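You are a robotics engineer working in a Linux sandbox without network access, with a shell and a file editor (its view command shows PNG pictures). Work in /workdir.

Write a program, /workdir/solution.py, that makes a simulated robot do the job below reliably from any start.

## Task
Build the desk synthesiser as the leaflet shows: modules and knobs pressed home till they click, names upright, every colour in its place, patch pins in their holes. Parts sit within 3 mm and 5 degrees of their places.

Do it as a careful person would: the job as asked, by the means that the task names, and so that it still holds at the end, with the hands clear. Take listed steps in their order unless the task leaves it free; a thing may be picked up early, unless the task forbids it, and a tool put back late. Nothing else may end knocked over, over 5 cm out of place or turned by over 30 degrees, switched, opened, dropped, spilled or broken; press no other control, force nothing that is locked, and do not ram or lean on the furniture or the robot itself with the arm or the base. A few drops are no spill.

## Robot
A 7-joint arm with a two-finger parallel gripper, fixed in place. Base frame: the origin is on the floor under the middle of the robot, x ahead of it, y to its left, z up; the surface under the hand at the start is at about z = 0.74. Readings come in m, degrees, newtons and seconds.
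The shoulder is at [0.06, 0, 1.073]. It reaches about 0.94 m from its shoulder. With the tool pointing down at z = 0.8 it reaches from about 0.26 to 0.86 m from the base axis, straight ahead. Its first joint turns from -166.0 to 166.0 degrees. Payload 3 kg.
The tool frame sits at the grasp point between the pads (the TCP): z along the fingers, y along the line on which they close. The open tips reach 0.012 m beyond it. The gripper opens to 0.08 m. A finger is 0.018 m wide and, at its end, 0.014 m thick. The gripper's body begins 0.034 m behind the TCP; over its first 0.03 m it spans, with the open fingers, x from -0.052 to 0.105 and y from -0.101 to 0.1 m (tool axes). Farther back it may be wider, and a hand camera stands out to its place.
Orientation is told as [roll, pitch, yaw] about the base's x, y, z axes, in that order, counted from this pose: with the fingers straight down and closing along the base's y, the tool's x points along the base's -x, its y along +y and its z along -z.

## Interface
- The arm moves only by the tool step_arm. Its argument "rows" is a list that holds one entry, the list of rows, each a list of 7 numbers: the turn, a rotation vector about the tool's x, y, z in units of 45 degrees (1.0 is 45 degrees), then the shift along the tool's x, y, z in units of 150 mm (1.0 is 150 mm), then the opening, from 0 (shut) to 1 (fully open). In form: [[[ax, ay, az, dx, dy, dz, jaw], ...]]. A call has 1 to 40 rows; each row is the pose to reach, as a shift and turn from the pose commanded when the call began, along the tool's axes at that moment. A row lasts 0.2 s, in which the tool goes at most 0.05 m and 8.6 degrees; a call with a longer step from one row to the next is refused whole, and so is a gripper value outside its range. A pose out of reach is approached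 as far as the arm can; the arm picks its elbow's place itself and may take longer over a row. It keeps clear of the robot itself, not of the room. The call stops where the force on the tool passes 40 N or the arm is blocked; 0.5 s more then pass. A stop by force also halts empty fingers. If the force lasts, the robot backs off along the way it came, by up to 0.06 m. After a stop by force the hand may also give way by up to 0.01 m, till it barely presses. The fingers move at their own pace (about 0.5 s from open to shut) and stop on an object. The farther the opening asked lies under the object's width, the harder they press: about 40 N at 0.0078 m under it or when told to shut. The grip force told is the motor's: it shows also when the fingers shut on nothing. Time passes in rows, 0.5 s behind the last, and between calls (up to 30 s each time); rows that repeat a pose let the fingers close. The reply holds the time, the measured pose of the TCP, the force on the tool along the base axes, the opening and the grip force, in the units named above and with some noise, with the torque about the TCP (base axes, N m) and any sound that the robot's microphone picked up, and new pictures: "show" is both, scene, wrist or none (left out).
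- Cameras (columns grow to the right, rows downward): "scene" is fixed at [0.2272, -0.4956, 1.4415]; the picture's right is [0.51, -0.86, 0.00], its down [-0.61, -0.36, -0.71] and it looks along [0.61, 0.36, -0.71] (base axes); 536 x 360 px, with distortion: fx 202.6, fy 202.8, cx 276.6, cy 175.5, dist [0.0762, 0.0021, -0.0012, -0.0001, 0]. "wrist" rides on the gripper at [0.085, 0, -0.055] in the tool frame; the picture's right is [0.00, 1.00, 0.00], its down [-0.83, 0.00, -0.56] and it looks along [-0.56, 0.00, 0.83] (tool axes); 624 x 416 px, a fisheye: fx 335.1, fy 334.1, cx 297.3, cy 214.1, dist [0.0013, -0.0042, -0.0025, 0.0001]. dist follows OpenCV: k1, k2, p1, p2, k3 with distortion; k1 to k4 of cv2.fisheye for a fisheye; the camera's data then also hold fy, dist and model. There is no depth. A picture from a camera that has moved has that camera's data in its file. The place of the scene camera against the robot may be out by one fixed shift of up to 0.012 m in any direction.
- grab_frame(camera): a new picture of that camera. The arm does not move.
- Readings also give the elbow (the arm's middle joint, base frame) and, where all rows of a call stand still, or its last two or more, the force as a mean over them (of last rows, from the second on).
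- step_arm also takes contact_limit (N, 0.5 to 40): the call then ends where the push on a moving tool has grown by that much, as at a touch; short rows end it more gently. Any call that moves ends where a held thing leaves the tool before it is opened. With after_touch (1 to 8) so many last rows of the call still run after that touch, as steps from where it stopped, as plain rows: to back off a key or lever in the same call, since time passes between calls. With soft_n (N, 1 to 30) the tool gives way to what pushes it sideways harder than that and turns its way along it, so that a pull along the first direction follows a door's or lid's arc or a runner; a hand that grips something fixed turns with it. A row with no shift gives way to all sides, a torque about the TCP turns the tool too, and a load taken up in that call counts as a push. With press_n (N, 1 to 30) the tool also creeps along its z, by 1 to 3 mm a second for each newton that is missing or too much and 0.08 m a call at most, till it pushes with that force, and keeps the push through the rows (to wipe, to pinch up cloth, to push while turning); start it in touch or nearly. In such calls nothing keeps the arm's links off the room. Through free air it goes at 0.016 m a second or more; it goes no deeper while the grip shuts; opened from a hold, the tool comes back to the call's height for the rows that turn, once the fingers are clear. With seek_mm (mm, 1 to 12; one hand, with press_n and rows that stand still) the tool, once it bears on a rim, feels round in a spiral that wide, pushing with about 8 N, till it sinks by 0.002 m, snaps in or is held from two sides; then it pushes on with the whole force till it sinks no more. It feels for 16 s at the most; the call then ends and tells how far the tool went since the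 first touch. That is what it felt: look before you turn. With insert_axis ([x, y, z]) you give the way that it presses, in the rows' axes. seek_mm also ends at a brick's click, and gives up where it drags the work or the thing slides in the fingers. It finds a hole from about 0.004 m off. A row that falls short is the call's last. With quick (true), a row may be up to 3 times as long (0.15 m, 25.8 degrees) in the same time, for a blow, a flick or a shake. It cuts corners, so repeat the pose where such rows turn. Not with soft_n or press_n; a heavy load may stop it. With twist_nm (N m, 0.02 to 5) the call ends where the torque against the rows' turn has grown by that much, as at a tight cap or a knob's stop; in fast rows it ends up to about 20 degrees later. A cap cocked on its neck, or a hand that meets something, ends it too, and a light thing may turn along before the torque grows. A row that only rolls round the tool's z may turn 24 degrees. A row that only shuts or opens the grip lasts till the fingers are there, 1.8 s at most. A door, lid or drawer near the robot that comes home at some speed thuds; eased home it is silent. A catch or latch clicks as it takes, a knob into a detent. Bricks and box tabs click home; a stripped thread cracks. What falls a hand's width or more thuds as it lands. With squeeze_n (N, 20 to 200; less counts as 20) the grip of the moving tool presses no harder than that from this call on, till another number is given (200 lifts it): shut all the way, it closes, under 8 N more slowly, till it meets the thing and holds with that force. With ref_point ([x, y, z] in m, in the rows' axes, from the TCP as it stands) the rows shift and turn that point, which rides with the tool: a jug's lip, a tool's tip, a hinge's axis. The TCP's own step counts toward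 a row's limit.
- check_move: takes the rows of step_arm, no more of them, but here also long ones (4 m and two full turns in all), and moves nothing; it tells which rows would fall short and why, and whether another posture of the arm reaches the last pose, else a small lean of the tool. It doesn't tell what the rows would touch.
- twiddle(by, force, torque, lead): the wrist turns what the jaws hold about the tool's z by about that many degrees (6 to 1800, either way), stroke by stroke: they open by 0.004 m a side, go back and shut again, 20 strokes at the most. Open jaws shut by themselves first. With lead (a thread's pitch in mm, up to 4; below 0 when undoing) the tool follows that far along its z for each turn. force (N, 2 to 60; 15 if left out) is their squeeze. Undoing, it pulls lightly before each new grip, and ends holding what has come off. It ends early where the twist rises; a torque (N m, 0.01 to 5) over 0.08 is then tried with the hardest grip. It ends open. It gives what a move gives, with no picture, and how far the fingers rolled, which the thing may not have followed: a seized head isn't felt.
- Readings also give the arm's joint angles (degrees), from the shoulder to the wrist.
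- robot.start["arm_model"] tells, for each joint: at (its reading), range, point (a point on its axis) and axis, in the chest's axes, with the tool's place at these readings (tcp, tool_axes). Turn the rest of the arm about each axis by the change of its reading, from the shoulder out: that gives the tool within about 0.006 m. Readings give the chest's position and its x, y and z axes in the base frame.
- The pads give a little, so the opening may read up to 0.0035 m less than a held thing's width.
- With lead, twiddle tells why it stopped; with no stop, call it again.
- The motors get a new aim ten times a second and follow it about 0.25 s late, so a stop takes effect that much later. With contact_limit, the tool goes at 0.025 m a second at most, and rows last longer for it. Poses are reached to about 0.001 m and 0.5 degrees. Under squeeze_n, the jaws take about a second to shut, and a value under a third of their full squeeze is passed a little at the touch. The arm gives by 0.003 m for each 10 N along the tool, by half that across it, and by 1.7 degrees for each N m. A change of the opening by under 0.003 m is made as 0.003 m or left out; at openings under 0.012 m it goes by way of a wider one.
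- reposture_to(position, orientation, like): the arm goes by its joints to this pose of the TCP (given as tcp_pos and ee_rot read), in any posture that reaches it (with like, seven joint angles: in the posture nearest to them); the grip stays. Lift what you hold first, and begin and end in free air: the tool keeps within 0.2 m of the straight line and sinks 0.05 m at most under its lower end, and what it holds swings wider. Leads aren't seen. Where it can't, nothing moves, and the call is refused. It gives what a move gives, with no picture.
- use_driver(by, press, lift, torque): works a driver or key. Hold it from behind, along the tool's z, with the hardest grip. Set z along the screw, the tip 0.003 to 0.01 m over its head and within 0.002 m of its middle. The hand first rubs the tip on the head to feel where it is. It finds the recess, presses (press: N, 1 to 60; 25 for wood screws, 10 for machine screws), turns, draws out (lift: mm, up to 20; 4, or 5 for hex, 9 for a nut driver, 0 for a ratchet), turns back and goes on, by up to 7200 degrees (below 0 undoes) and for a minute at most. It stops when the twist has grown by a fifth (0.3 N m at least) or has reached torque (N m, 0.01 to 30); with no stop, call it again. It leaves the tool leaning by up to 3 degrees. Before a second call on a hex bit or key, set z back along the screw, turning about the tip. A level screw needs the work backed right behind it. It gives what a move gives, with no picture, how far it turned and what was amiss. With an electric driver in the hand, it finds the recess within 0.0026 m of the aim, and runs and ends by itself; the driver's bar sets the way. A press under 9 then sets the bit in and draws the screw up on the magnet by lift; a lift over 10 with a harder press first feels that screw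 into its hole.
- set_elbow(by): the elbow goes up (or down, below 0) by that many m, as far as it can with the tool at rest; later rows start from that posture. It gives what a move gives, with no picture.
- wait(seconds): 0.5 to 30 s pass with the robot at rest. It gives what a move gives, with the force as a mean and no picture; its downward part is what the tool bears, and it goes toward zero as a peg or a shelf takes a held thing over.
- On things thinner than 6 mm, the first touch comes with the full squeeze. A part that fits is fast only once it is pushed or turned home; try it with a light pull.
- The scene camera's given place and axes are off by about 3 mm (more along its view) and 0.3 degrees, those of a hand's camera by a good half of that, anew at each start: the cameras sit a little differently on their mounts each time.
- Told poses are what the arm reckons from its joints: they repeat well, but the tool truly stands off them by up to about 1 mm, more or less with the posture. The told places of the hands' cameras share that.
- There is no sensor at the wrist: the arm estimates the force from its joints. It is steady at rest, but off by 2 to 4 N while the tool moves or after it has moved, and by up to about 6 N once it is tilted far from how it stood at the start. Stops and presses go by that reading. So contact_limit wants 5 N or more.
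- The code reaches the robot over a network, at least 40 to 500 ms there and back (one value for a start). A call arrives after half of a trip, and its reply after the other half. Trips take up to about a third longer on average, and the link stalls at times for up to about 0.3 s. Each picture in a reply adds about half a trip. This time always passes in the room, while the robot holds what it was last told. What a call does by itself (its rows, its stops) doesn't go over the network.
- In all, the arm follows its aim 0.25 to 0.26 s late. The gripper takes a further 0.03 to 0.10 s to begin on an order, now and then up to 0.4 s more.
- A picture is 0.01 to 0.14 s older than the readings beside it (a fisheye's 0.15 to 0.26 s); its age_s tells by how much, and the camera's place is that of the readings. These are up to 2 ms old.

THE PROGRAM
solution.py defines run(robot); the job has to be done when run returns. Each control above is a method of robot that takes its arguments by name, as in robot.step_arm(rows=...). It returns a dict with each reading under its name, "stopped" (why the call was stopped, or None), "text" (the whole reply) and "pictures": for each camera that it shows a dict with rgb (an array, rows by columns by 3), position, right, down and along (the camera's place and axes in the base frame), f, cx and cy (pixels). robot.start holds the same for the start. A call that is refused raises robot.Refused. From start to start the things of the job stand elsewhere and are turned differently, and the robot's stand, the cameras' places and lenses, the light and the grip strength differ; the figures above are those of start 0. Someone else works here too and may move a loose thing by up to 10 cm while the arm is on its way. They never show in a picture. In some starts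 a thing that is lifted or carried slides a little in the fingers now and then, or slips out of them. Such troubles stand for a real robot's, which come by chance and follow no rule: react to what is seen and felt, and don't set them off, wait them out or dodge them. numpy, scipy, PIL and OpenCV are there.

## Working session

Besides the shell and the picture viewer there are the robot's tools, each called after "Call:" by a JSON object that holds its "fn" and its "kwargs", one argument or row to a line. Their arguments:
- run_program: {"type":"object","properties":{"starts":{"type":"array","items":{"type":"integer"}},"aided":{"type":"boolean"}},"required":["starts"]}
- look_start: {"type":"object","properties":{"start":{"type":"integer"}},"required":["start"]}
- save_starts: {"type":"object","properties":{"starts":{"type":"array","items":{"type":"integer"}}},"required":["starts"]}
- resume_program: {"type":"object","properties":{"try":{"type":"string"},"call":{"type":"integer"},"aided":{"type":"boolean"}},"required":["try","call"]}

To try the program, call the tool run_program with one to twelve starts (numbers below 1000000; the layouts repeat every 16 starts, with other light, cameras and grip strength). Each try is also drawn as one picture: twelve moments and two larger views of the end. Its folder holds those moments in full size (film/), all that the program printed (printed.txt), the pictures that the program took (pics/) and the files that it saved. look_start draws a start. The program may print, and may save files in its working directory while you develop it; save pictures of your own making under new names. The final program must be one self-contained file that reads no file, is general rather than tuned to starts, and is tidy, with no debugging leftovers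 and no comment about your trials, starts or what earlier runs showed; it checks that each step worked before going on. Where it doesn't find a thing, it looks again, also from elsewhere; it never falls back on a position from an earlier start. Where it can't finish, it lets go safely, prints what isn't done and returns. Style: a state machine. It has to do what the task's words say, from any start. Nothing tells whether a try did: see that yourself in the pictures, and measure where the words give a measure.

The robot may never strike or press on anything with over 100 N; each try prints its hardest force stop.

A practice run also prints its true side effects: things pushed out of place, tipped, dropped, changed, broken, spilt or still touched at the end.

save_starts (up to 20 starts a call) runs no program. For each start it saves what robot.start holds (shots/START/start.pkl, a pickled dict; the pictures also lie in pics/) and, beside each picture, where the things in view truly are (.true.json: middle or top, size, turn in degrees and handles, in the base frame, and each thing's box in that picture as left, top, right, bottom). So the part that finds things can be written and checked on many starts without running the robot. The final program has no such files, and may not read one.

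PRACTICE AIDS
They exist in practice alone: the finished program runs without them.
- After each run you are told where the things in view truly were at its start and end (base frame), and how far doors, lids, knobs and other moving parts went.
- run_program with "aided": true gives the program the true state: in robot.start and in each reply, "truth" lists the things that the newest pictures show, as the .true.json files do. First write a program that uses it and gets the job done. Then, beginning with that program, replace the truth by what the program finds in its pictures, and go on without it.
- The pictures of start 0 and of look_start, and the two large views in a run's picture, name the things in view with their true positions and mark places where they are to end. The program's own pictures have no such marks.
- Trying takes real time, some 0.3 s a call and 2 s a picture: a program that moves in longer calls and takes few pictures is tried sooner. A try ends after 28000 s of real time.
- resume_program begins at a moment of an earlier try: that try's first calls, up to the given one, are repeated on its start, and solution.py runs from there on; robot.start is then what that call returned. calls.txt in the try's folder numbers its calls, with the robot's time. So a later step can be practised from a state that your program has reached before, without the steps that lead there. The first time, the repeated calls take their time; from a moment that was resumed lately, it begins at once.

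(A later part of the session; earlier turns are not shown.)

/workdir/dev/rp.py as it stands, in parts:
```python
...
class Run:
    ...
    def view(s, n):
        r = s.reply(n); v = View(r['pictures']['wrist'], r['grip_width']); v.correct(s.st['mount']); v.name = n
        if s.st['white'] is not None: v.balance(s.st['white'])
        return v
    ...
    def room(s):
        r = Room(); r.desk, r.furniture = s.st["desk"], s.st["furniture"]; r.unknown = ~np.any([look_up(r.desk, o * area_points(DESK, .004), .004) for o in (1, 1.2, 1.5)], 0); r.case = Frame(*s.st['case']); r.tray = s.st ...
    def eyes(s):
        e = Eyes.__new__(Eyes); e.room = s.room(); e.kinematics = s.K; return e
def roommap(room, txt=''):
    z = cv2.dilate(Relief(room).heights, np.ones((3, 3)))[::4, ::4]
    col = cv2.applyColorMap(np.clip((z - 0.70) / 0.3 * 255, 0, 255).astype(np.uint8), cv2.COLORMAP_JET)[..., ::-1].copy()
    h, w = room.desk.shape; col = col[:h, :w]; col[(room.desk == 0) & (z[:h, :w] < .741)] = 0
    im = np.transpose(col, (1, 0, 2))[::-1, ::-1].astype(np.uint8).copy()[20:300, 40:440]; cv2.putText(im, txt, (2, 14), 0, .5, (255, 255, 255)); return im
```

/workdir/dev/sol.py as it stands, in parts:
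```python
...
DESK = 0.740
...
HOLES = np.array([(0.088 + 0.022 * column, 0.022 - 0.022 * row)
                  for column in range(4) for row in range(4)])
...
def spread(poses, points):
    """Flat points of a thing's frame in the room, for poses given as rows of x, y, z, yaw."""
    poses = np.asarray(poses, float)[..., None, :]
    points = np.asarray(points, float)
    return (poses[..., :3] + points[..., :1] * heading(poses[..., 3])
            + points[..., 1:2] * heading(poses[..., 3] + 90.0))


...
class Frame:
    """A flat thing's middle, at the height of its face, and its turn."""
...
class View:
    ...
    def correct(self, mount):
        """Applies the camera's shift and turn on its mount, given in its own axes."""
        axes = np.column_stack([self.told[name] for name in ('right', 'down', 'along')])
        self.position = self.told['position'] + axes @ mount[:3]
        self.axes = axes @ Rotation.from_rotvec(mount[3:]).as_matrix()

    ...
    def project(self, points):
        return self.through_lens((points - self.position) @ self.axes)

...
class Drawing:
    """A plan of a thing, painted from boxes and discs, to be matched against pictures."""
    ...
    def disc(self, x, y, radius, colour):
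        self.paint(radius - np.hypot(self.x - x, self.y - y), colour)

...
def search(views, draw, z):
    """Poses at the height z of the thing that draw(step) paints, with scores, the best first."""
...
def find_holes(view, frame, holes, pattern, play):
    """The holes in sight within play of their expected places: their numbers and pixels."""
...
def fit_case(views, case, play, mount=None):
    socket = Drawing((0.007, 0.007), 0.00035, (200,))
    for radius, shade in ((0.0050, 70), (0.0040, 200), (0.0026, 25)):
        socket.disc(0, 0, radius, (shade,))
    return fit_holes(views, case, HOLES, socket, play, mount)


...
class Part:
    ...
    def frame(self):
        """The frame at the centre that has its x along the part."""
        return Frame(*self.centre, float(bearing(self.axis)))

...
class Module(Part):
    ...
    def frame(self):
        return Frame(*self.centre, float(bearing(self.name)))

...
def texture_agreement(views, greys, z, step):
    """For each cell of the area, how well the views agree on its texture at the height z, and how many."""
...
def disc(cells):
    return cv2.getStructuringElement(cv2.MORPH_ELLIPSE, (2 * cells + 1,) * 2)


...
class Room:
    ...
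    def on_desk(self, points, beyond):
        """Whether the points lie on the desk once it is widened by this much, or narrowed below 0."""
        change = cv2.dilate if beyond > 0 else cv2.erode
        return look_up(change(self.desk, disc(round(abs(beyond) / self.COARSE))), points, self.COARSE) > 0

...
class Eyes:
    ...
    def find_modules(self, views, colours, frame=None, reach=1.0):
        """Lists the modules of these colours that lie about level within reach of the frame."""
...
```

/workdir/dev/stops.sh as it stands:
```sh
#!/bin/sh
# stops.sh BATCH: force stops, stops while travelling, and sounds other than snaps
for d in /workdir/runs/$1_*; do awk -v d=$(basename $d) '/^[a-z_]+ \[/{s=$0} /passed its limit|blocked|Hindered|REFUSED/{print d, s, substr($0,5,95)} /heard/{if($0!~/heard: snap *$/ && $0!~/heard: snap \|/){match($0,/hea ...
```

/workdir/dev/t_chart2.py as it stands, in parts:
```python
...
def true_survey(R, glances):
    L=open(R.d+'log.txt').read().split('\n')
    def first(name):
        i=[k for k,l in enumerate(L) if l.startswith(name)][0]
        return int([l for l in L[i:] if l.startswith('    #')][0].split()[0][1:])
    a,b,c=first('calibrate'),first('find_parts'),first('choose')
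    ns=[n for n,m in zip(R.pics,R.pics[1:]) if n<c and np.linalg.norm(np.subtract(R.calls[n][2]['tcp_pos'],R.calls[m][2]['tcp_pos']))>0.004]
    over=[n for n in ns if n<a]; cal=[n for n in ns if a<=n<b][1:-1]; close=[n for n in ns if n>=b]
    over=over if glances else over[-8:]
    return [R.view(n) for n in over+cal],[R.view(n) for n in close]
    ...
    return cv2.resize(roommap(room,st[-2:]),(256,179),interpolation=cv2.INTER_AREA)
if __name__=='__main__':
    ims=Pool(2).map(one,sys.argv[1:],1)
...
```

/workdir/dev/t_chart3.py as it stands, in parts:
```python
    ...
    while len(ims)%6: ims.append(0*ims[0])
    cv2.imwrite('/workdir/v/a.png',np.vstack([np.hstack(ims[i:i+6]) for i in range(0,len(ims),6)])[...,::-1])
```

```bash
cd /workdir/dev; cat > a.py <<'EOF'
from rp import *
import sol
R=Run('025_start97'); print(R.st['case'])
V=[R.view(116),R.view(117)]
e=R.eyes(); room=e.room; room.case=Frame(0.5164,0.4836,0.78,314.09)
print(room.on_desk(np.array([.368,.678,.774]),.04))
e.find_modules(V,['black'],Frame(.3645,.6702,.793,0),.12); print([(p.centre,p.quality) for p in room.loose])
C=[R.view(n) for n in (19,20,21,24)]
case=Frame(0.5168,0.4839,0.78,314.0584)
socket = Drawing((0.007, 0.007), 0.00035, (200,))
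for radius, shade in ((0.0050, 70), (0.0040, 200), (0.0026, 25)): socket.disc(0, 0, radius, (shade,))
def rep(case,mount):
  for v in C+[R.view(27),R.view(16)]:
    v.correct(mount); n,px=find_holes(v,case,HOLES,socket,.005); d=v.project(spread(case.row,HOLES[n]))-px
    print(v.name,len(n),d.mean(0).round(2),d.std(0).round(2))
rep(case,R.st['mount'])
mount=np.zeros(6); c=case
for v in C: v.correct(mount)
for play in (.007,.002): c=fit_case(C,c,play,mount); print(c,mount)
rep(c,mount)
cv2.imwrite('/workdir/v/a.png',roommap(room)[...,::-1])
EOF
python a.py
```

```text
[  0.5163   0.4843   0.78   314.0958]
False
[]
19 16 [ 0.98 -2.39] [0.35 0.24]
20 16 [ 1.57 -0.1 ] [0.11 0.18]
21 16 [0.98 2.03] [0.41 0.28]
24 16 [-2.31  0.08] [0.4  0.11]
27 13 [ 0.1 -0. ] [0.3  0.06]
16 13 [ 0.59 -0.29] [0.32 0.1 ]
Frame(x=np.float64(0.5180176364957371), y=np.float64(0.4830453750025686), z=np.float64(0.78), yaw=np.float64(313.81762220032)) [ 0.0037 -0.0006  0.0026  0.0012 -0.0152  0.0041]
Frame(x=np.float64(0.5180294895811366), y=np.float64(0.4830548902613122), z=np.float64(0.78), yaw=np.float64(313.81089763731126)) [ 0.0037 -0.0006  0.0026  0.0012 -0.0152  0.0042]
19 16 [ 0.03 -0.3 ] [0.24 0.16]
20 16 [-0.27 -0.12] [0.19 0.3 ]
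21 16 [ 0.19 -0.  ] [0.26 0.09]
24 16 [ 0.04 -0.27] [0.13 0.16]
27 13 [1.79 0.25] [0.2  0.17]
16 13 [ 2.27 -0.02] [0.21 0.19]
```

View /workdir/v/a.png

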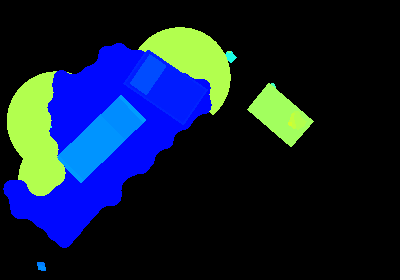

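```bash
cd /workdir/dev; cat > t_cal.py <<'EOF'
from t_chart2 import *
import re
socket = Drawing((0.007, 0.007), 0.00035, (200,))
for radius, shade in ((0.0050, 70), (0.0040, 200), (0.0026, 25)): socket.disc(0, 0, radius, (shade,))
def get(st):
    R=Run(st); L=open(R.d+'log.txt').read().split('\n')
    def first(name):
        i=[k for k,l in enumerate(L) if l.startswith(name)][0]
        return int([l for l in L[i:] if l.startswith('    #')][0].split()[0][1:])
    a,b=first('calibrate'),first('find_parts')
    ns=[n for n,m in zip(R.pics,R.pics[1:]) if n<b and np.linalg.norm(np.subtract(R.calls[n][2]['tcp_pos'],R.calls[m][2]['tcp_pos']))>0.004]
    over=[R.view(n) for n in ns if n<a][-8:]; cal=[R.view(n) for n in ns if n>=a]
    case=Frame(*map(float,re.search(r'case \[(.*?)\]',[l for l in L if l.startswith('  case')][0])[1].split()))
    return R,over,cal,case
def fit(S,frame,nuis,prior=(3,3,3,6,6,6),pix=1.0):
    def misses(x):
        pose=frame.row+(*x[:2]/1000,x[3]/1000,x[2]); out=[x[3:10]/(1,*prior)]
        for k,(v,n,px) in enumerate(S):
            v.correct(x[4:10]/1000); off=x[10+3*k:13+3*k]/1000 if nuis else 0
            out.append((v.project(spread(pose,HOLES[n])+off)-px).ravel()/pix)
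        if nuis: out.append(x[10:]/nuis)
        return np.concatenate(out)
    r=least_squares(misses,np.zeros(10+3*len(S)*bool(nuis)),loss='soft_l1',f_scale=2.0 if nuis else .5)
    return r.x[4:10]/1000, r.x[10:].reshape(-1,3)
def agree(views,mount):
    for v in views: v.correct(mount)
    greys=[cv2.GaussianBlur(v.log.mean(2),(0,0),.35*.004*v.focal[0]/(v.position[2]-DESK)) for v in views]
    A=np.max([texture_agreement(views,greys,DESK+dz,.004)[0] for dz in (-.005,0,.005)],0)
    return int((A>.25).sum()/100)
def one(st):
    R,over,cal,case=get(st)
    for v in over+cal: v.correct(np.zeros(6))
    So=[s for s in [(v,*find_holes(v,case,HOLES,socket,.009)) for v in over] if len(s[1])>=6]
    Sc=[s for s in [(v,*find_holes(v,case,HOLES,socket,.007)) for v in cal] if len(s[1])>=6]
    ms=[np.zeros(6),R.st['mount'],fit(So+Sc,case,0)[0],fit(Sc,case,.5,(2,2,3,4,4,4),.3)[0],fit(So+Sc,case,.5,(2,2,3,4,4,4),.3)[0]]
    ag=[agree(over,m) for m in ms]
    print(st[4:],len(So),len(Sc),*ag,*[' '.join(f'{1000*x:4.1f}' for x in m)+' |' for m in (ms[1],ms[4])],flush=True)
    return ag,ms
if __name__=='__main__':
    runs=sorted(os.path.basename(os.path.dirname(d)) for d in glob.glob('/workdir/runs/02[345]*/state.pkl'))
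    r=Pool(2).map(one,runs,1); ag=np.array([x[0] for x in r]); print(ag.mean(0),(ag/ag.max(1,keepdims=True)).min(0)); ms=np.array([x[1] for x in r])*1000; print(ms.mean(0).round(1),ms.std(0).round(1))
EOF
time OMP_NUM_THREADS=1 python t_cal.py
```

```text
start80 3 6 111 151 150 167 165  0.7  0.6  1.4 -5.4  2.0 -0.1 |  0.1  0.4  2.8 -3.5  5.9 -2.2 |
start81 7 6 57 176 174 161 174  2.0  0.4  3.5 -6.4 -2.1  0.1 |  1.8  1.8  1.7 -5.1 -0.8 -1.0 |
start82 2 6 174 177 176 176 178 -0.5 -0.6 -1.6 -1.9  1.2  0.1 | -0.5 -0.5 -1.9 -3.0  1.1 -1.0 |
start83 6 6 181 200 203 203 205 -0.8 -0.7 -4.2  0.9  1.6  0.0 | -0.6 -1.3 -3.1  0.1  1.1 -2.6 |
start84 7 6 216 216 220 222 221 -0.0 -0.7  1.0 -3.7  0.6 -0.6 |  0.5  0.1  0.6 -0.6 -0.9 -1.6 |
start85 7 6 106 191 203 187 202 -2.0 -0.8 -1.1 -6.7 -1.2  0.0 | -1.2  0.0 -1.8 -4.5 -5.1 -2.0 |
start86 4 6 169 178 178 182 180  0.2 -0.3  1.5 -2.5  2.4 -0.3 |  1.1  0.5  0.7 -0.8 -0.8 -1.0 |
start87 7 6 209 191 210 212 212  0.3 -1.5 -0.5 -6.5 -3.5  0.6 | -0.4 -0.4 -1.3 -2.9  0.3 -2.0 |
start80 3 6 110 174 175 181 180  0.8 -0.6  3.6 -6.1  0.9  0.7 | -0.0  0.1  3.1 -4.1  5.0 -5.8 |
start87 7 6 208 203 211 212 213 -0.2 -1.5 -0.5 -6.2 -1.5  0.3 | -0.4 -0.4 -1.4 -2.6 -0.0 -2.6 |
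start88 4 6 187 170 197 196 198  0.1 -0.4  3.3 -5.0  0.8 -0.1 | -0.1  0.8  2.9  0.8  1.8 -0.7 |
start89 6 6 187 217 217 219 217 -0.2  0.1  5.3 -1.1 -0.8 -0.4 | -0.0  0.3  5.0 -1.0 -0.9  0.6 |
start90 4 6 150 189 198 199 198  1.0  0.5 -0.9 -6.1  1.3  0.2 |  0.8  0.8 -0.7 -3.9  1.9 -2.0 |
start91 6 6 155 135 190 190 191  0.7 -1.7 -1.4 -12.7  4.4 -3.8 |  2.0  0.4 -2.7 -4.6 -1.3 -3.2 |
start92 7 6 188 198 209 209 209 -0.8  0.9  1.5 -0.0  5.2 -0.1 |  0.1  0.7  1.3 -1.0  1.6  0.7 |
start93 7 6 144 153 208 208 209 -1.7  1.0 -1.6 -9.1  3.7 -1.6 | -0.4  2.4 -1.5 -1.5 -1.1 -2.4 |
start94 5 6 136 168 184 178 184  1.5 -0.6  3.2 -4.1  2.9  0.2 |  1.5 -0.4  3.6 -2.0  3.3 -3.7 |
start95 6 6 189 193 201 202 203  1.6 -1.4  2.7 -0.9  0.4 -0.6 |  2.5 -0.9  2.2 -0.2 -3.4 -2.6 |
start100 7 6 201 139 221 216 219  0.6  0.6  2.8  6.2  2.4  0.2 |  0.7 -0.2  2.2 -0.7  1.6 -1.1 |
start101 7 6 111 199 198 198 198  1.8  0.3  1.3 -3.0  3.9  0.1 |  1.6  0.6  0.7 -3.4  4.0  0.3 |
start102 4 6 158 195 196 198 197 -0.1  0.2  3.8 -3.8  0.7  0.7 | -0.1  0.5  3.8 -2.6  0.8  0.9 |
start103 7 6 203 204 208 209 209  0.0  0.1  1.8 -2.1 -1.4  0.6 | -0.2  1.1  1.4  0.6  0.3  0.1 |
start106 4 6 188 153 198 198 200  1.0 -2.6 -2.1 -7.1 -0.7  0.6 |  1.0 -1.8 -1.3 -0.5 -0.8 -1.2 |
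start90 4 6 144 180 196 195 195  1.3  0.3 -1.3 -7.5  0.4  0.2 |  0.9  0.7 -0.9 -4.2  1.9 -2.1 |
start96 3 6 209 205 211 214 214  0.6 -0.6 -1.0 -4.5  1.0 -0.2 |  0.3 -0.1 -1.1 -1.7  2.7 -5.0 |
start98 2 6 177 149 180 177 182  0.6 -1.9 -0.2 -3.8  5.2 -1.0 |  1.5 -1.7  0.3 -2.1  0.3  1.6 |
start97 7 6 155 64 166 166 168  3.7 -0.6  2.6  1.2 -15.2  4.2 |  0.5 -0.1  1.9  2.5  0.5  1.9 |
start99 7 6 153 186 187 187 187  0.1 -0.5  2.7 -3.2  2.7 -0.4 |  0.3  0.4  1.4 -2.2  1.1  0.2 |
[163.4286 176.9286 195.1786 195.0714 196.7143] [0.3239 0.381  0.8982 0.9148 0.988 ]
[[ 0.   0.   0.   0.   0.   0. ]
 [ 0.4 -0.4  0.9 -4.   0.6 -0. ]
 [ 0.4  0.   0.4 -2.5  0.9 -1.3]
 [ 0.4 -0.   1.  -1.9  1.  -0.4]
 [ 0.5  0.1  0.6 -1.9  0.7 -1.4]] [[0.  0.  0.  0.  0.  0. ]
 [1.1 0.9 2.2 3.6 3.7 1.2]
 [0.9 0.9 2.2 2.  2.3 2.2]
 [0.9 0.9 2.  1.7 1.7 1.2]
 [0.9 0.9 2.1 1.8 2.3 1.8]]
real	0m28.641s
user	0m53.756s
sys	0m0.751s
```

```bash
cd /workdir; for d in runs/01[6-9]_* runs/02*; do [ -f $d/log.txt ] && awk -v d=$(basename $d) '/^  part /{p=$0} /^  grasp /{g=$0; e=(p~/ pin / && $0~/open 0.0(3[6-9]|4)/); k=0} e&&/^    #/&&st~/^grip/{ if($0~/ n3 /&&!k){k=1; match($0,/ w[0-9.]+.*/); print d,$1, substr(p,8,62), substr(g,match(g,/tilt/),9), substr(g,match(g,/ v[0-9-]/),6), substr($0,match($0,/ w[0-9.]+/),30)} } /^[a-z_]+ \[/{st=$0}' $d/log.txt; done; echo; grep -B1 Hindered runs/025_start97/log.txt | grep '#' | cut -c1-150; sh dev/stops.sh 025 | grep -v start97 | cut -c1-170
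```

```text
016_start35 #473 red pin [0.7888 0.0784 0.7471] ax[-0.36 -0.92 -0.12] q0.73 f0 tilt -8.0  v2.10  w0.032  
017_start49 #259 red pin [0.7236 0.4205 0.746 ] ax[-0.2   0.98  0.  ] q0.75 f0 tilt 8.0   v2.02  w0.043  
017_start49 #264 red pin [0.7235 0.4191 0.746 ] ax[-0.2   0.98  0.  ] q0.76 f1 tilt 8.0   v1.97  w0.0382  
017_start49 #269 red pin [0.7237 0.4196 0.746 ] ax[-0.21  0.98  0.  ] q0.74 f2 tilt 8.0   v1.97  w0.0384  
017_start49 #379 green pin [0.6933 0.3417 0.7547] ax[-0.53 -0.85 -0.  ] q0.67 f tilt 0.0   v1.18  w0.0319  stops so far: 3
017_start50 #554 red pin [0.8104 0.0624 0.746 ] ax[-0.76 -0.65 -0.  ] q0.70 f0 tilt 0.0   v1.71  w0.0323  stops so far: 2, the
017_start50 #653 green pin [0.7036 0.1969 0.752 ] ax[-0.72 -0.69 -0.  ] q0.68 f tilt 0.0   v1.63  w0.0319  stops so far: 2, the
017_start51 #247 red pin [0.7884 0.0782 0.746 ] ax[-0.35 -0.94 -0.  ] q0.74 f0 tilt -16.  v1.81  w0.0319  
017_start53 #249 red pin [0.8594 0.0896 0.746 ] ax[-0.69 -0.73 -0.  ] q0.75 f0 tilt -8.0  v1.99  w0.0321  stops so far: 1, the
017_start53 #314 yellow pin [0.807  0.0465 0.746 ] ax[0.29 0.96 0.  ] q0.70 f0 tilt 0.0   v1.55  w0.0315  stops so far: 1, the
017_start54 #277 red pin [0.7168 0.2408 0.746 ] ax[ 0.93 -0.36 -0.  ] q0.73 f0 tilt 0.0   v2.05  w0.0321  stops so far: 1, the
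017_start54 #299 yellow pin [0.718  0.0358 0.746 ] ax[0.25 0.97 0.  ] q0.71 f0 tilt 0.0   v0.60  w0.0315  stops so far: 1, the
017_start54 #331 yellow pin [0.6799 0.2384 0.7527] ax[-0.94  0.34  0.07] q0.68  tilt 0.0   v1.64  w0.0319  stops so far: 1, the
017_start56 #258 yellow pin [0.765  0.1525 0.752 ] ax[-0.89  0.45  0.  ] q0.73  tilt 0.0   v1.79  w0.032  
017_start59 #334 yellow pin [0.8307 0.1478 0.752 ] ax[ 0.79 -0.62 -0.  ] q0.74  tilt 0.0   v2.05  w0.032  
017_start59 #356 yellow pin [0.776  0.2266 0.746 ] ax[-0.58 -0.81 -0.  ] q0.72  tilt 8.0   v1.20  w0.032  
018_start64 #250 red pin [0.8647 0.0787 0.746 ] ax[0.56 0.83 0.  ] q0.70 f0 tilt -16.  v1.98  w0.0  
018_start64 #287 yellow pin [0.7793 0.2078 0.752 ] ax[-0.79  0.62  0.  ] q0.70  tilt 0.0   v0.85  w0.0208  
018_start64 #324 yellow pin [0.773  0.2094 0.752 ] ax[-0.71  0.7   0.  ] q0.71  tilt 0.0   v0.64  w0.032  
018_start64 #346 green pin [0.862  0.1617 0.746 ] ax[-0.63  0.77  0.  ] q0.74 f tilt -16.  v1.89  w0.032  
018_start64 #367 green pin [0.8628 0.2011 0.746 ] ax[-0.29  0.96  0.  ] q0.65 f tilt -16.  v1.93  w0.032  
018_start68 #245 red pin [0.7216 0.2866 0.752 ] ax[-0.72 -0.69 -0.  ] q0.75 f0 tilt 0.0   v1.14  w0.0319  
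018_start68 #266 yellow pin [0.7353 0.171  0.752 ] ax[-0.85  0.53  0.  ] q0.70  tilt 0.0   v2.20  w0.0322  
018_start68 #309 green pin [0.8523 0.2094 0.7527] ax[-0.61  0.79  0.07] q0.75 f tilt -16.  v1.38  w0.0319  
018_start71 #275 red pin [0.6648 0.0716 0.746 ] ax[-0.84 -0.55 -0.  ] q0.70 f0 tilt -24.  v1.89  w0.0318  stops so far: 1, the
018_start71 #309 red pin [0.5849 0.2903 0.752 ] ax[-0.7  -0.71 -0.  ] q0.62 f0 tilt 0.0   v1.63  w0.0318  stops so far: 1, the
018_start71 #330 yellow pin [0.6608 0.1467 0.752 ] ax[-0.56 -0.83 -0.  ] q0.72  tilt 0.0   v1.39  w0.0311  stops so far: 1, the
018_start73 #281 red pin [ 0.837  -0.3723  0.7487] ax[-0.14 -0.99 -0.  ] q0.75  tilt 32.0  v1.26  w0.032  
018_start73 #334 yellow pin [ 0.6571 -0.4533  0.746 ] ax[1.   0.06 0.  ] q0.71  tilt -8.0  v2.12  w0.032  
018_start73 #378 green pin [ 0.7962 -0.3377  0.7548] ax[0.06 1.   0.  ] q0.75 f tilt -16.  v1.02  w0.032  
018_start74 #218 red pin [0.7087 0.0611 0.752 ] ax[-0.83  0.56  0.  ] q0.77 f0 tilt 0.0   v1.63  w0.0317  
018_start76 #321 green pin [0.8203 0.2703 0.746 ] ax[-0.28  0.96  0.  ] q0.75 f tilt -16.  v0.92  w0.031  
018_start76 #342 green pin [0.851  0.1983 0.752 ] ax[0.7  0.72 0.  ] q0.72 f0 tilt -24.  v0.79  w0.032  
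018_start78 #225 red pin [0.8059 0.304  0.746 ] ax[-0.77 -0.64 -0.  ] q0.73 f0 tilt -16.  v1.82  w0.032  
018_start78 #289 yellow pin [0.8813 0.0255 0.746 ] ax[0.84 0.54 0.  ] q0.66 f0 tilt 32.0  v1.31  w0.032  
018_start78 #312 green pin [0.827  0.2786 0.746 ] ax[ 0.99 -0.17  0.  ] q0.73 f tilt 32.0  v1.77  w0.032  
018_start78 #336 green pin [ 0.8023 -0.0323  0.746 ] ax[0.5  0.87 0.  ] q0.72 f tilt -16.  v1.98  w0.0322  
018_start79 #258 red pin [ 0.7384 -0.2452  0.746 ] ax[0.54 0.84 0.  ] q0.77 f0 tilt 0.0   v2.05  w0.0319  stops so far: 1, the
018_start79 #280 yellow pin [ 0.6479 -0.4294  0.752 ] ax[-0.32 -0.95 -0.  ] q0. tilt 0.0   v1.44  w0.0321  stops so far: 1, the
020_start48 #336 red pin [0.8655 0.0802 0.746 ] ax[0.56 0.83 0.  ] q0.72 f0 tilt -16   v1.98  w0.0321  stops so far: 3, the
020_start48 #410 yellow pin [0.7811 0.2076 0.752 ] ax[-0.81  0.59  0.  ] q0.69  tilt 0 ba  v1.45  w0.0  stops so far: 3, the ha
020_start48 #526 green pin [0.8645 0.2022 0.746 ] ax[-0.31  0.95  0.  ] q0.71 f tilt 24 b  v1.83  w0.0321  stops so far: 5, the
020_start48 #551 green pin [0.8637 0.1617 0.746 ] ax[-0.63  0.77  0.  ] q0.72 f tilt -16   v1.98  w0.032  stops so far: 5, the 
020_start50 #293 red pin [0.8105 0.0612 0.746 ] ax[-0.76 -0.65 -0.  ] q0.69 f0 tilt 0 ba  v1.90  w0.0319  stops so far: 1, the
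020_start50 #395 green pin [0.703  0.1968 0.752 ] ax[-0.71 -0.71 -0.  ] q0.70 f tilt 0 ba  v1.63  w0.0319  stops so far: 1, the
020_start50 #422 green pin [0.3783 0.2338 0.786 ] ax[-0.63  0.77  0.  ] q0.71 f tilt 0 ba  v2.15  w0.0323  stops so far: 1, the
020_start53 #436 red pin [0.8599 0.0893 0.746 ] ax[-0.7  -0.71 -0.  ] q0.75 f0 tilt -16   v1.98  w0.0321  stops so far: 3, the
020_start53 #505 yellow pin [0.8077 0.047  0.7486] ax[ 0.25  0.94 -0.23] q0.65  tilt -8 b  v1.62  w0.0315  stops so far: 3, the
020_start56 #327 yellow pin [0.7658 0.154  0.752 ] ax[-0.88  0.47  0.  ] q0.74  tilt 0 ba  v1.61  w0.032  
020_start59 #394 yellow pin [0.8299 0.1478 0.752 ] ax[ 0.73 -0.69 -0.  ] q0.76  tilt -8 b  v2.12  w0.032  stops so far: 1, the 
020_start59 #417 yellow pin [0.7766 0.2255 0.746 ] ax[-0.64 -0.77 -0.  ] q0.68  tilt 0 ba  v2.05  w0.032  stops so far: 1, the 
020_start76 #343 green pin [0.8508 0.1981 0.752 ] ax[0.72 0.7  0.  ] q0.73 f0 tilt 16 b  v0.41  w0.0319  stops so far: 3, the
020_start76 #368 green pin [0.8198 0.2703 0.746 ] ax[-0.29  0.96  0.  ] q0.75 f tilt -16   v0.77  w0.031  stops so far: 3, the 
022_start48 #435 red pin [0.8656 0.0794 0.746 ] ax[0.58 0.82 0.  ] q0.72 f0 tilt -24   v1.75  w0.0322  
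022_start48 #514 yellow pin [0.7805 0.2073 0.752 ] ax[-0.78  0.62  0.  ] q0.69  tilt 0 ba  v1.49  w0.0197  
022_start48 #523 yellow pin [0.774  0.2087 0.752 ] ax[-0.82  0.57  0.  ] q0.71  tilt -16   v1.00  w0.0323  
022_start48 #550 green pin [0.8636 0.1615 0.746 ] ax[-0.64  0.77  0.  ] q0.73 f tilt -16   v1.89  w0.032  
022_start48 #574 green pin [0.864  0.2015 0.746 ] ax[-0.3   0.95  0.  ] q0.72 f tilt 16 b  v1.91  w0.0321  
022_start49 #420 green pin [0.692  0.3414 0.752 ] ax[-0.52 -0.85 -0.  ] q0.69 f tilt 0 ba  v1.61  w0.0319  
022_start51 #389 red pin [0.7883 0.078  0.746 ] ax[-0.36 -0.93 -0.  ] q0.75 f0 tilt -16   v1.81  w0.0319  
022_start51 #469 yellow pin [0.7062 0.0664 0.752 ] ax[0.87 0.49 0.  ] q0.72 f0 tilt 32 b  v1.81  w0.0319  
022_start53 #393 red pin [0.8589 0.0893 0.746 ] ax[-0.71 -0.7  -0.  ] q0.72 f0 tilt -8 b  v2.00  w0.0321  stops so far: 2, the
022_start53 #441 yellow pin [0.8072 0.0462 0.746 ] ax[0.31 0.95 0.  ] q0.72 f0 tilt 0 ba  v1.55  w0.0315  stops so far: 2, the
022_start57 #337 red pin [ 0.836  -0.3725  0.746 ] ax[-0.14 -0.99 -0.  ] q0.76  tilt 32 b  v1.26  w0.032  stops so far: 1, the 
022_start57 #389 yellow pin [ 0.6579 -0.4537  0.746 ] ax[1.   0.06 0.  ] q0.72  tilt 0 ba  v2.20  w0.032  stops so far: 1, the 
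022_start57 #414 green pin [ 0.7953 -0.3382  0.752 ] ax[0.03 1.   0.  ] q0.74 f tilt -8 b  v1.04  w0.032  stops so far: 1, the 
022_start58 #368 red pin [0.7082 0.0636 0.7527] ax[-0.84  0.54 -0.07] q0.74 f0 tilt 0 ba  v1.64  w0.032  
022_start58 #403 yellow pin [0.7172 0.0182 0.746 ] ax[1.   0.09 0.  ] q0.68 f0 tilt 32 b  v1.73  w0.032  
023_start80 #300 red pin [0.8652 0.0776 0.746 ] ax[0.6 0.8 0. ] q0.71 f0 tilt -16   v1.95  w0.0322  stops so far: 1, the
023_start80 #321 yellow pin [0.7802 0.2068 0.752 ] ax[-0.78  0.63  0.  ] q0.71  tilt 0 ba  v1.51  w0.0318  stops so far: 1, the
023_start80 #368 green pin [0.8629 0.1603 0.746 ] ax[-0.64  0.77  0.  ] q0.75 f tilt -16   v1.89  w0.0318  stops so far: 1, the
023_start80 #393 green pin [0.8632 0.2009 0.746 ] ax[-0.3   0.95  0.  ] q0.74 f tilt 16 b  v1.92  w0.0318  stops so far: 1, the
023_start81 #415 green pin [0.6939 0.341  0.752 ] ax[-0.54 -0.84 -0.  ] q0.66 f tilt 0 ba  v1.63  w0.032  stops so far: 1, the 
023_start82 #296 red pin [0.8105 0.06   0.746 ] ax[-0.77 -0.64 -0.  ] q0.73 f0 tilt 0 ba  v1.73  w0.0322  
023_start82 #401 green pin [0.7048 0.1945 0.752 ] ax[-0.74 -0.68 -0.  ] q0.72 f tilt 0 ba  v1.63  w0.0318  
023_start83 #255 red pin [0.7869 0.0806 0.746 ] ax[-0.33 -0.94 -0.  ] q0.74 f0 tilt -16   v1.81  w0.0321  stops so far: 2, the
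023_start84 #263 red pin [0.7229 0.2858 0.752 ] ax[-0.7  -0.71 -0.  ] q0.69 f0 tilt 0 ba  v1.14  w0.0319  
023_start84 #285 yellow pin [0.7342 0.1706 0.752 ] ax[-0.85  0.52  0.  ] q0.72  tilt 0 ba  v2.20  w0.0322  
023_start85 #295 red pin [0.8586 0.0906 0.746 ] ax[-0.72 -0.7  -0.  ] q0.74 f0 tilt -8 b  v1.99  w0.0318  
023_start85 #369 yellow pin [0.8072 0.0466 0.746 ] ax[0.28 0.96 0.  ] q0.71 f0 tilt -8 b  v1.45  w0.0315  
023_start86 #280 red pin [0.7167 0.2405 0.746 ] ax[ 0.95 -0.32 -0.  ] q0.75 f0 tilt 0 ba  v1.70  w0.0313  
023_start86 #308 yellow pin [0.6805 0.2372 0.7529] ax[-0.9   0.42  0.09] q0.70  tilt 0 ba  v1.64  w0.0321  
023_start86 #337 yellow pin [0.7184 0.034  0.746 ] ax[0.29 0.96 0.  ] q0.68 f0 tilt 0 ba  v1.12  w0.0211  
023_start86 #402 green pin [0.6243 0.3059 0.746 ] ax[ 0.37 -0.93 -0.  ] q0.73 f tilt 0 ba  v2.20  w0.0321  
023_start87 #368 red pin [0.6651 0.0727 0.746 ] ax[-0.86 -0.51 -0.  ] q0.69 f0 tilt -16   v1.98  w0.032  stops so far: 1, the 
023_start87 #390 red pin [0.5845 0.2926 0.752 ] ax[-0.67 -0.74 -0.  ] q0.63 f0 tilt 0 ba  v1.38  w0.0  stops so far: 1, the ha
023_start87 #397 red pin [0.6015 0.3017 0.752 ] ax[-0.73 -0.69 -0.  ] q0.69 f0 tilt 0 ba  v1.47  w0.0192  stops so far: 1, the
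023_start87 #404 red pin [0.5991 0.2955 0.752 ] ax[-0.74 -0.68 -0.  ] q0.61 f1 tilt 0 ba  v1.61  w0.032  stops so far: 1, the 
023_start87 #428 yellow pin [0.6632 0.1456 0.752 ] ax[-0.73 -0.68 -0.  ] q0.70  tilt 0 ba  v1.63  w0.0317  stops so far: 1, the
024_start80 #271 red pin [0.8662 0.0787 0.746 ] ax[0.57 0.82 0.  ] q0.73 f0 tilt -16   v1.96  w0.0322  
024_start80 #318 yellow pin [0.7813 0.2058 0.752 ] ax[-0.79  0.61  0.  ] q0.69  tilt 0 ba  v1.44  w0.0206  
024_start80 #331 yellow pin [0.7776 0.2065 0.752 ] ax[-0.78  0.63  0.  ] q0.67  tilt -16   v1.43  w0.0192  
024_start80 #338 yellow pin [0.77   0.2083 0.752 ] ax[-0.73  0.68  0.  ] q0.69  tilt 0 ba  v0.64  w0.0318  
024_start80 #362 green pin [0.8637 0.1606 0.746 ] ax[-0.64  0.77  0.  ] q0.74 f tilt -16   v1.89  w0.0318  
024_start80 #387 green pin [0.8643 0.2006 0.746 ] ax[-0.29  0.96  0.  ] q0.72 f tilt 16 b  v1.91  w0.0318  
024_start87 #278 red pin [0.6652 0.0729 0.746 ] ax[-0.86 -0.52 -0.  ] q0.66 f0 tilt -16   v1.98  w0.032  
024_start87 #300 red pin [0.5848 0.2916 0.752 ] ax[-0.68 -0.73 -0.  ] q0.64 f0 tilt 0 ba  v1.27  w0.032  
024_start87 #337 yellow pin [0.6595 0.1494 0.752 ] ax[-0.72 -0.69 -0.  ] q0.70  tilt 0 ba  v1.63  w0.0317  
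024_start88 #291 yellow pin [0.7651 0.1547 0.752 ] ax[-0.88  0.47  0.  ] q0.74  tilt 0 ba  v1.39  w0.0319  
024_start89 #259 red pin [ 0.8378 -0.3727  0.746 ] ax[-0.15 -0.99 -0.  ] q0.76  tilt 32 b  v1.23  w0.0319  stops so far: 1, the
024_start89 #309 yellow pin [ 0.6591 -0.4537  0.746 ] ax[1.   0.06 0.  ] q0.69  tilt -8 b  v2.12  w0.0321  stops so far: 1, the
024_start89 #356 green pin [ 0.7972 -0.3378  0.752 ] ax[0.07 1.   0.  ] q0.75 f tilt -8 b  v0.89  w0.0319  stops so far: 1, the
024_start90 #317 red pin [0.7091 0.0614 0.752 ] ax[-0.84  0.55  0.  ] q0.78 f0 tilt 0 ba  v1.63  w0.0318  stops so far: 1, the
024_start91 #322 yellow pin [0.832  0.1482 0.752 ] ax[ 0.73 -0.68 -0.  ] q0.72  tilt 0 ba  v2.04  w0.032  
024_start91 #349 yellow pin [0.7774 0.2265 0.746 ] ax[-0.63 -0.78 -0.  ] q0.62  tilt 0 ba  v1.71  w0.032  
024_start92 #380 green pin [0.8213 0.2697 0.746 ] ax[-0.28  0.96  0.  ] q0.73 f tilt -8 b  v1.00  w0.0308  
024_start94 #244 red pin [0.8057 0.3025 0.746 ] ax[-0.77 -0.63 -0.  ] q0.72 f0 tilt -16   v1.83  w0.0322  stops so far: 1, the
024_start94 #314 yellow pin [0.8805 0.0248 0.746 ] ax[0.85 0.52 0.  ] q0.67 f0 tilt -24   v1.28  w0.032  stops so far: 1, the 
024_start94 #341 green pin [0.8266 0.2768 0.746 ] ax[ 0.99 -0.16  0.  ] q0.72 f tilt 32 b  v1.78  w0.0321  stops so far: 1, the
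024_start94 #363 green pin [ 0.8023 -0.0335  0.746 ] ax[0.52 0.86 0.  ] q0.71 f tilt -8 b  v2.12  w0.0428  stops so far: 1, the
024_start95 #259 red pin [ 0.7403 -0.2456  0.746 ] ax[0.54 0.84 0.  ] q0.76 f0 tilt -8 b  v1.95  w0.032  
024_start95 #296 yellow pin [ 0.6494 -0.43    0.752 ] ax[-0.3  -0.95 -0.  ] q0. tilt 0 ba  v1.86  w0.032  
025_start100 #261 red pin [0.7221 0.2841 0.752 ] ax[-0.69 -0.72 -0.  ] q0.76 f0 tilt 0 ba  v1.44  w0.032  
025_start100 #284 yellow pin [0.7335 0.168  0.752 ] ax[-0.86  0.52  0.  ] q0.75  tilt 0 ba  v2.20  w0.0321  
025_start101 #312 red pin [0.8602 0.0888 0.746 ] ax[-0.71 -0.71 -0.  ] q0.75 f0 tilt -16   v1.98  w0.032  stops so far: 1, the 
025_start101 #358 yellow pin [0.8084 0.0455 0.746 ] ax[0.26 0.97 0.  ] q0.69 f0 tilt -8 b  v1.45  w0.0316  stops so far: 1, the
025_start102 #259 red pin [0.7159 0.2423 0.746 ] ax[ 0.94 -0.33 -0.  ] q0.77 f0 tilt 0 ba  v1.70  w0.031  stops so far: 1, the 
025_start102 #314 yellow pin [0.6791 0.2392 0.7544] ax[-0.92  0.39  0.  ] q0.71  tilt 0 ba  v2.15  w0.032  stops so far: 1, the 
025_start102 #339 yellow pin [0.7178 0.0367 0.746 ] ax[0.27 0.96 0.  ] q0.72 f0 tilt 0 ba  v0.75  w0.0209  stops so far: 1, the
025_start102 #398 green pin [0.623  0.3074 0.746 ] ax[ 0.34 -0.94 -0.  ] q0.73 f tilt 0 ba  v2.20  w0.032  stops so far: 2, the 
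025_start103 #280 red pin [0.6651 0.0703 0.746 ] ax[-0.86 -0.5  -0.  ] q0.69 f0 tilt -16   v1.98  w0.0319  
025_start103 #297 red pin [0.6449 0.0803 0.746 ] ax[-0.77 -0.63 -0.  ] q0.71 f0 tilt -8 b  v2.12  w0.0319  
025_start103 #320 red pin [0.585  0.2899 0.752 ] ax[-0.69 -0.72 -0.  ] q0.64 f0 tilt 0 ba  v1.60  w0.0319  
025_start103 #343 yellow pin [0.661  0.1464 0.7551] ax[-0.53 -0.82  0.21] q0.65  tilt 0 ba  v1.01  w0.0  heard: thud
025_start96 #292 red pin [0.8637 0.0787 0.746 ] ax[0.55 0.84 0.  ] q0.66 f0 tilt -16   v1.98  w0.0429  stops so far: 1, the
025_start96 #344 yellow pin [0.7786 0.2059 0.752 ] ax[-0.78  0.63  0.  ] q0.67  tilt 0 ba  v1.52  w0.0321  stops so far: 1, the
025_start96 #370 green pin [0.8618 0.1613 0.746 ] ax[-0.62  0.78  0.  ] q0.72 f tilt -16   v1.89  w0.0322  stops so far: 1, the
025_start96 #394 green pin [0.8621 0.2006 0.746 ] ax[-0.27  0.96  0.  ] q0.70 f tilt 16 b  v1.94  w0.0321  stops so far: 1, the
025_start97 #610 red pin [0.7434 0.2186 0.752 ] ax[-0.46 -0.89 -0.  ] q0.74 f0 tilt -8 b  v2.12  w0.0322  stops so far: 1, the
025_start97 #751 yellow pin [0.5235 0.2567 0.746 ] ax[-0.92  0.39  0.  ] q0.72  tilt 0 ba  v2.20  w0.0322  stops so far: 1, the
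025_start97 #996 green pin [0.7009 0.3368 0.752 ] ax[-0.53 -0.85 -0.  ] q0.67 f tilt 0 ba  v1.63  w0.032  stops so far: 1, the 
025_start98 #317 red pin [0.81   0.0603 0.746 ] ax[-0.8 -0.6 -0. ] q0.69 f0 tilt 0 ba  v1.50  w0.0321  
025_start98 #425 green pin [0.7058 0.1947 0.752 ] ax[-0.73 -0.69 -0.  ] q0.74 f tilt 0 ba  v1.14  w0.0317  
025_start99 #263 red pin [0.7874 0.0773 0.746 ] ax[-0.33 -0.94 -0.  ] q0.74 f0 tilt -16   v1.53  w0.032  stops so far: 2, the 
025_start99 #338 yellow pin [0.7062 0.0654 0.752 ] ax[0.89 0.46 0.  ] q0.67 f0 tilt -16   v1.68  w0.032  stops so far: 2, the 

    #426 step n24 contact_limit=12.0 t1280 [0.5867, 0.6587, 0.7873] F[0.0, -1.2, -0.7] w0.0216 stopped in row 24: the force on the tool changed by as 
    #500 step n16 contact_limit=12.0 t1510 [0.7628, 0.1675, 0.8184] F[0.5, 0.3, -0.9] w0.0302 stopped in row 14: the force on the tool passed its limi
    #1567 step n17 contact_limit=12.0 t4415 [0.3504, 0.6132, 0.7886] F[-0.5, -1.9, 1.2] w0.0257 stopped in row 16: the force on the tool changed by as
025_start101 grip [upper knob of the output module try 1] #274 step n4 contact_limit=8.0 t700 [0.6055, -0.0616, 0.7558] F[-0.4, 4.6, 2.2] w0.026 stopped 
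025_start102 insert [oscillator module try 1] #44 step n6 press_n=28.0 t148 [0.3439, 0.4104, 0.7955] F[-0.8, -0.4, 4.8] w0.0086 stopped in ro
025_start102 grip [yellow pin in D4 try 1] #340 step n2  t751 [0.7237, 0.0402, 0.7528] F[2.8, -0.1, 1.4] w0.0428 stopped in row 1: the for
025_start103 set_down [red pin in A1 try 1] #282 heard: thud | stopped in row 7: the held
025_start103 grip [yellow pin in B3 try 1] #343 heard: thud
025_start96 insert [envelope module try 1] #103 step n6 press_n=28.0 t319 [0.5075, 0.3883, 0.7955] F[0.5, 0.0, 1.2] w0.0088 stopped in row
025_start99 insert [filter module try 1] #59 step n6 press_n=28.0 t205 [0.5706, 0.2953, 0.7951] F[-2.4, -0.3, 1.4] w0.0086 stopped in ro
025_start99 insert [lower knob of the filter module try 1] #174 step n6 press_n=28.0 t514 [0.5986, 0.3176, 0.7965] F[-0.9, 0.4, 2.1] w0.0149 stopped in ro
```

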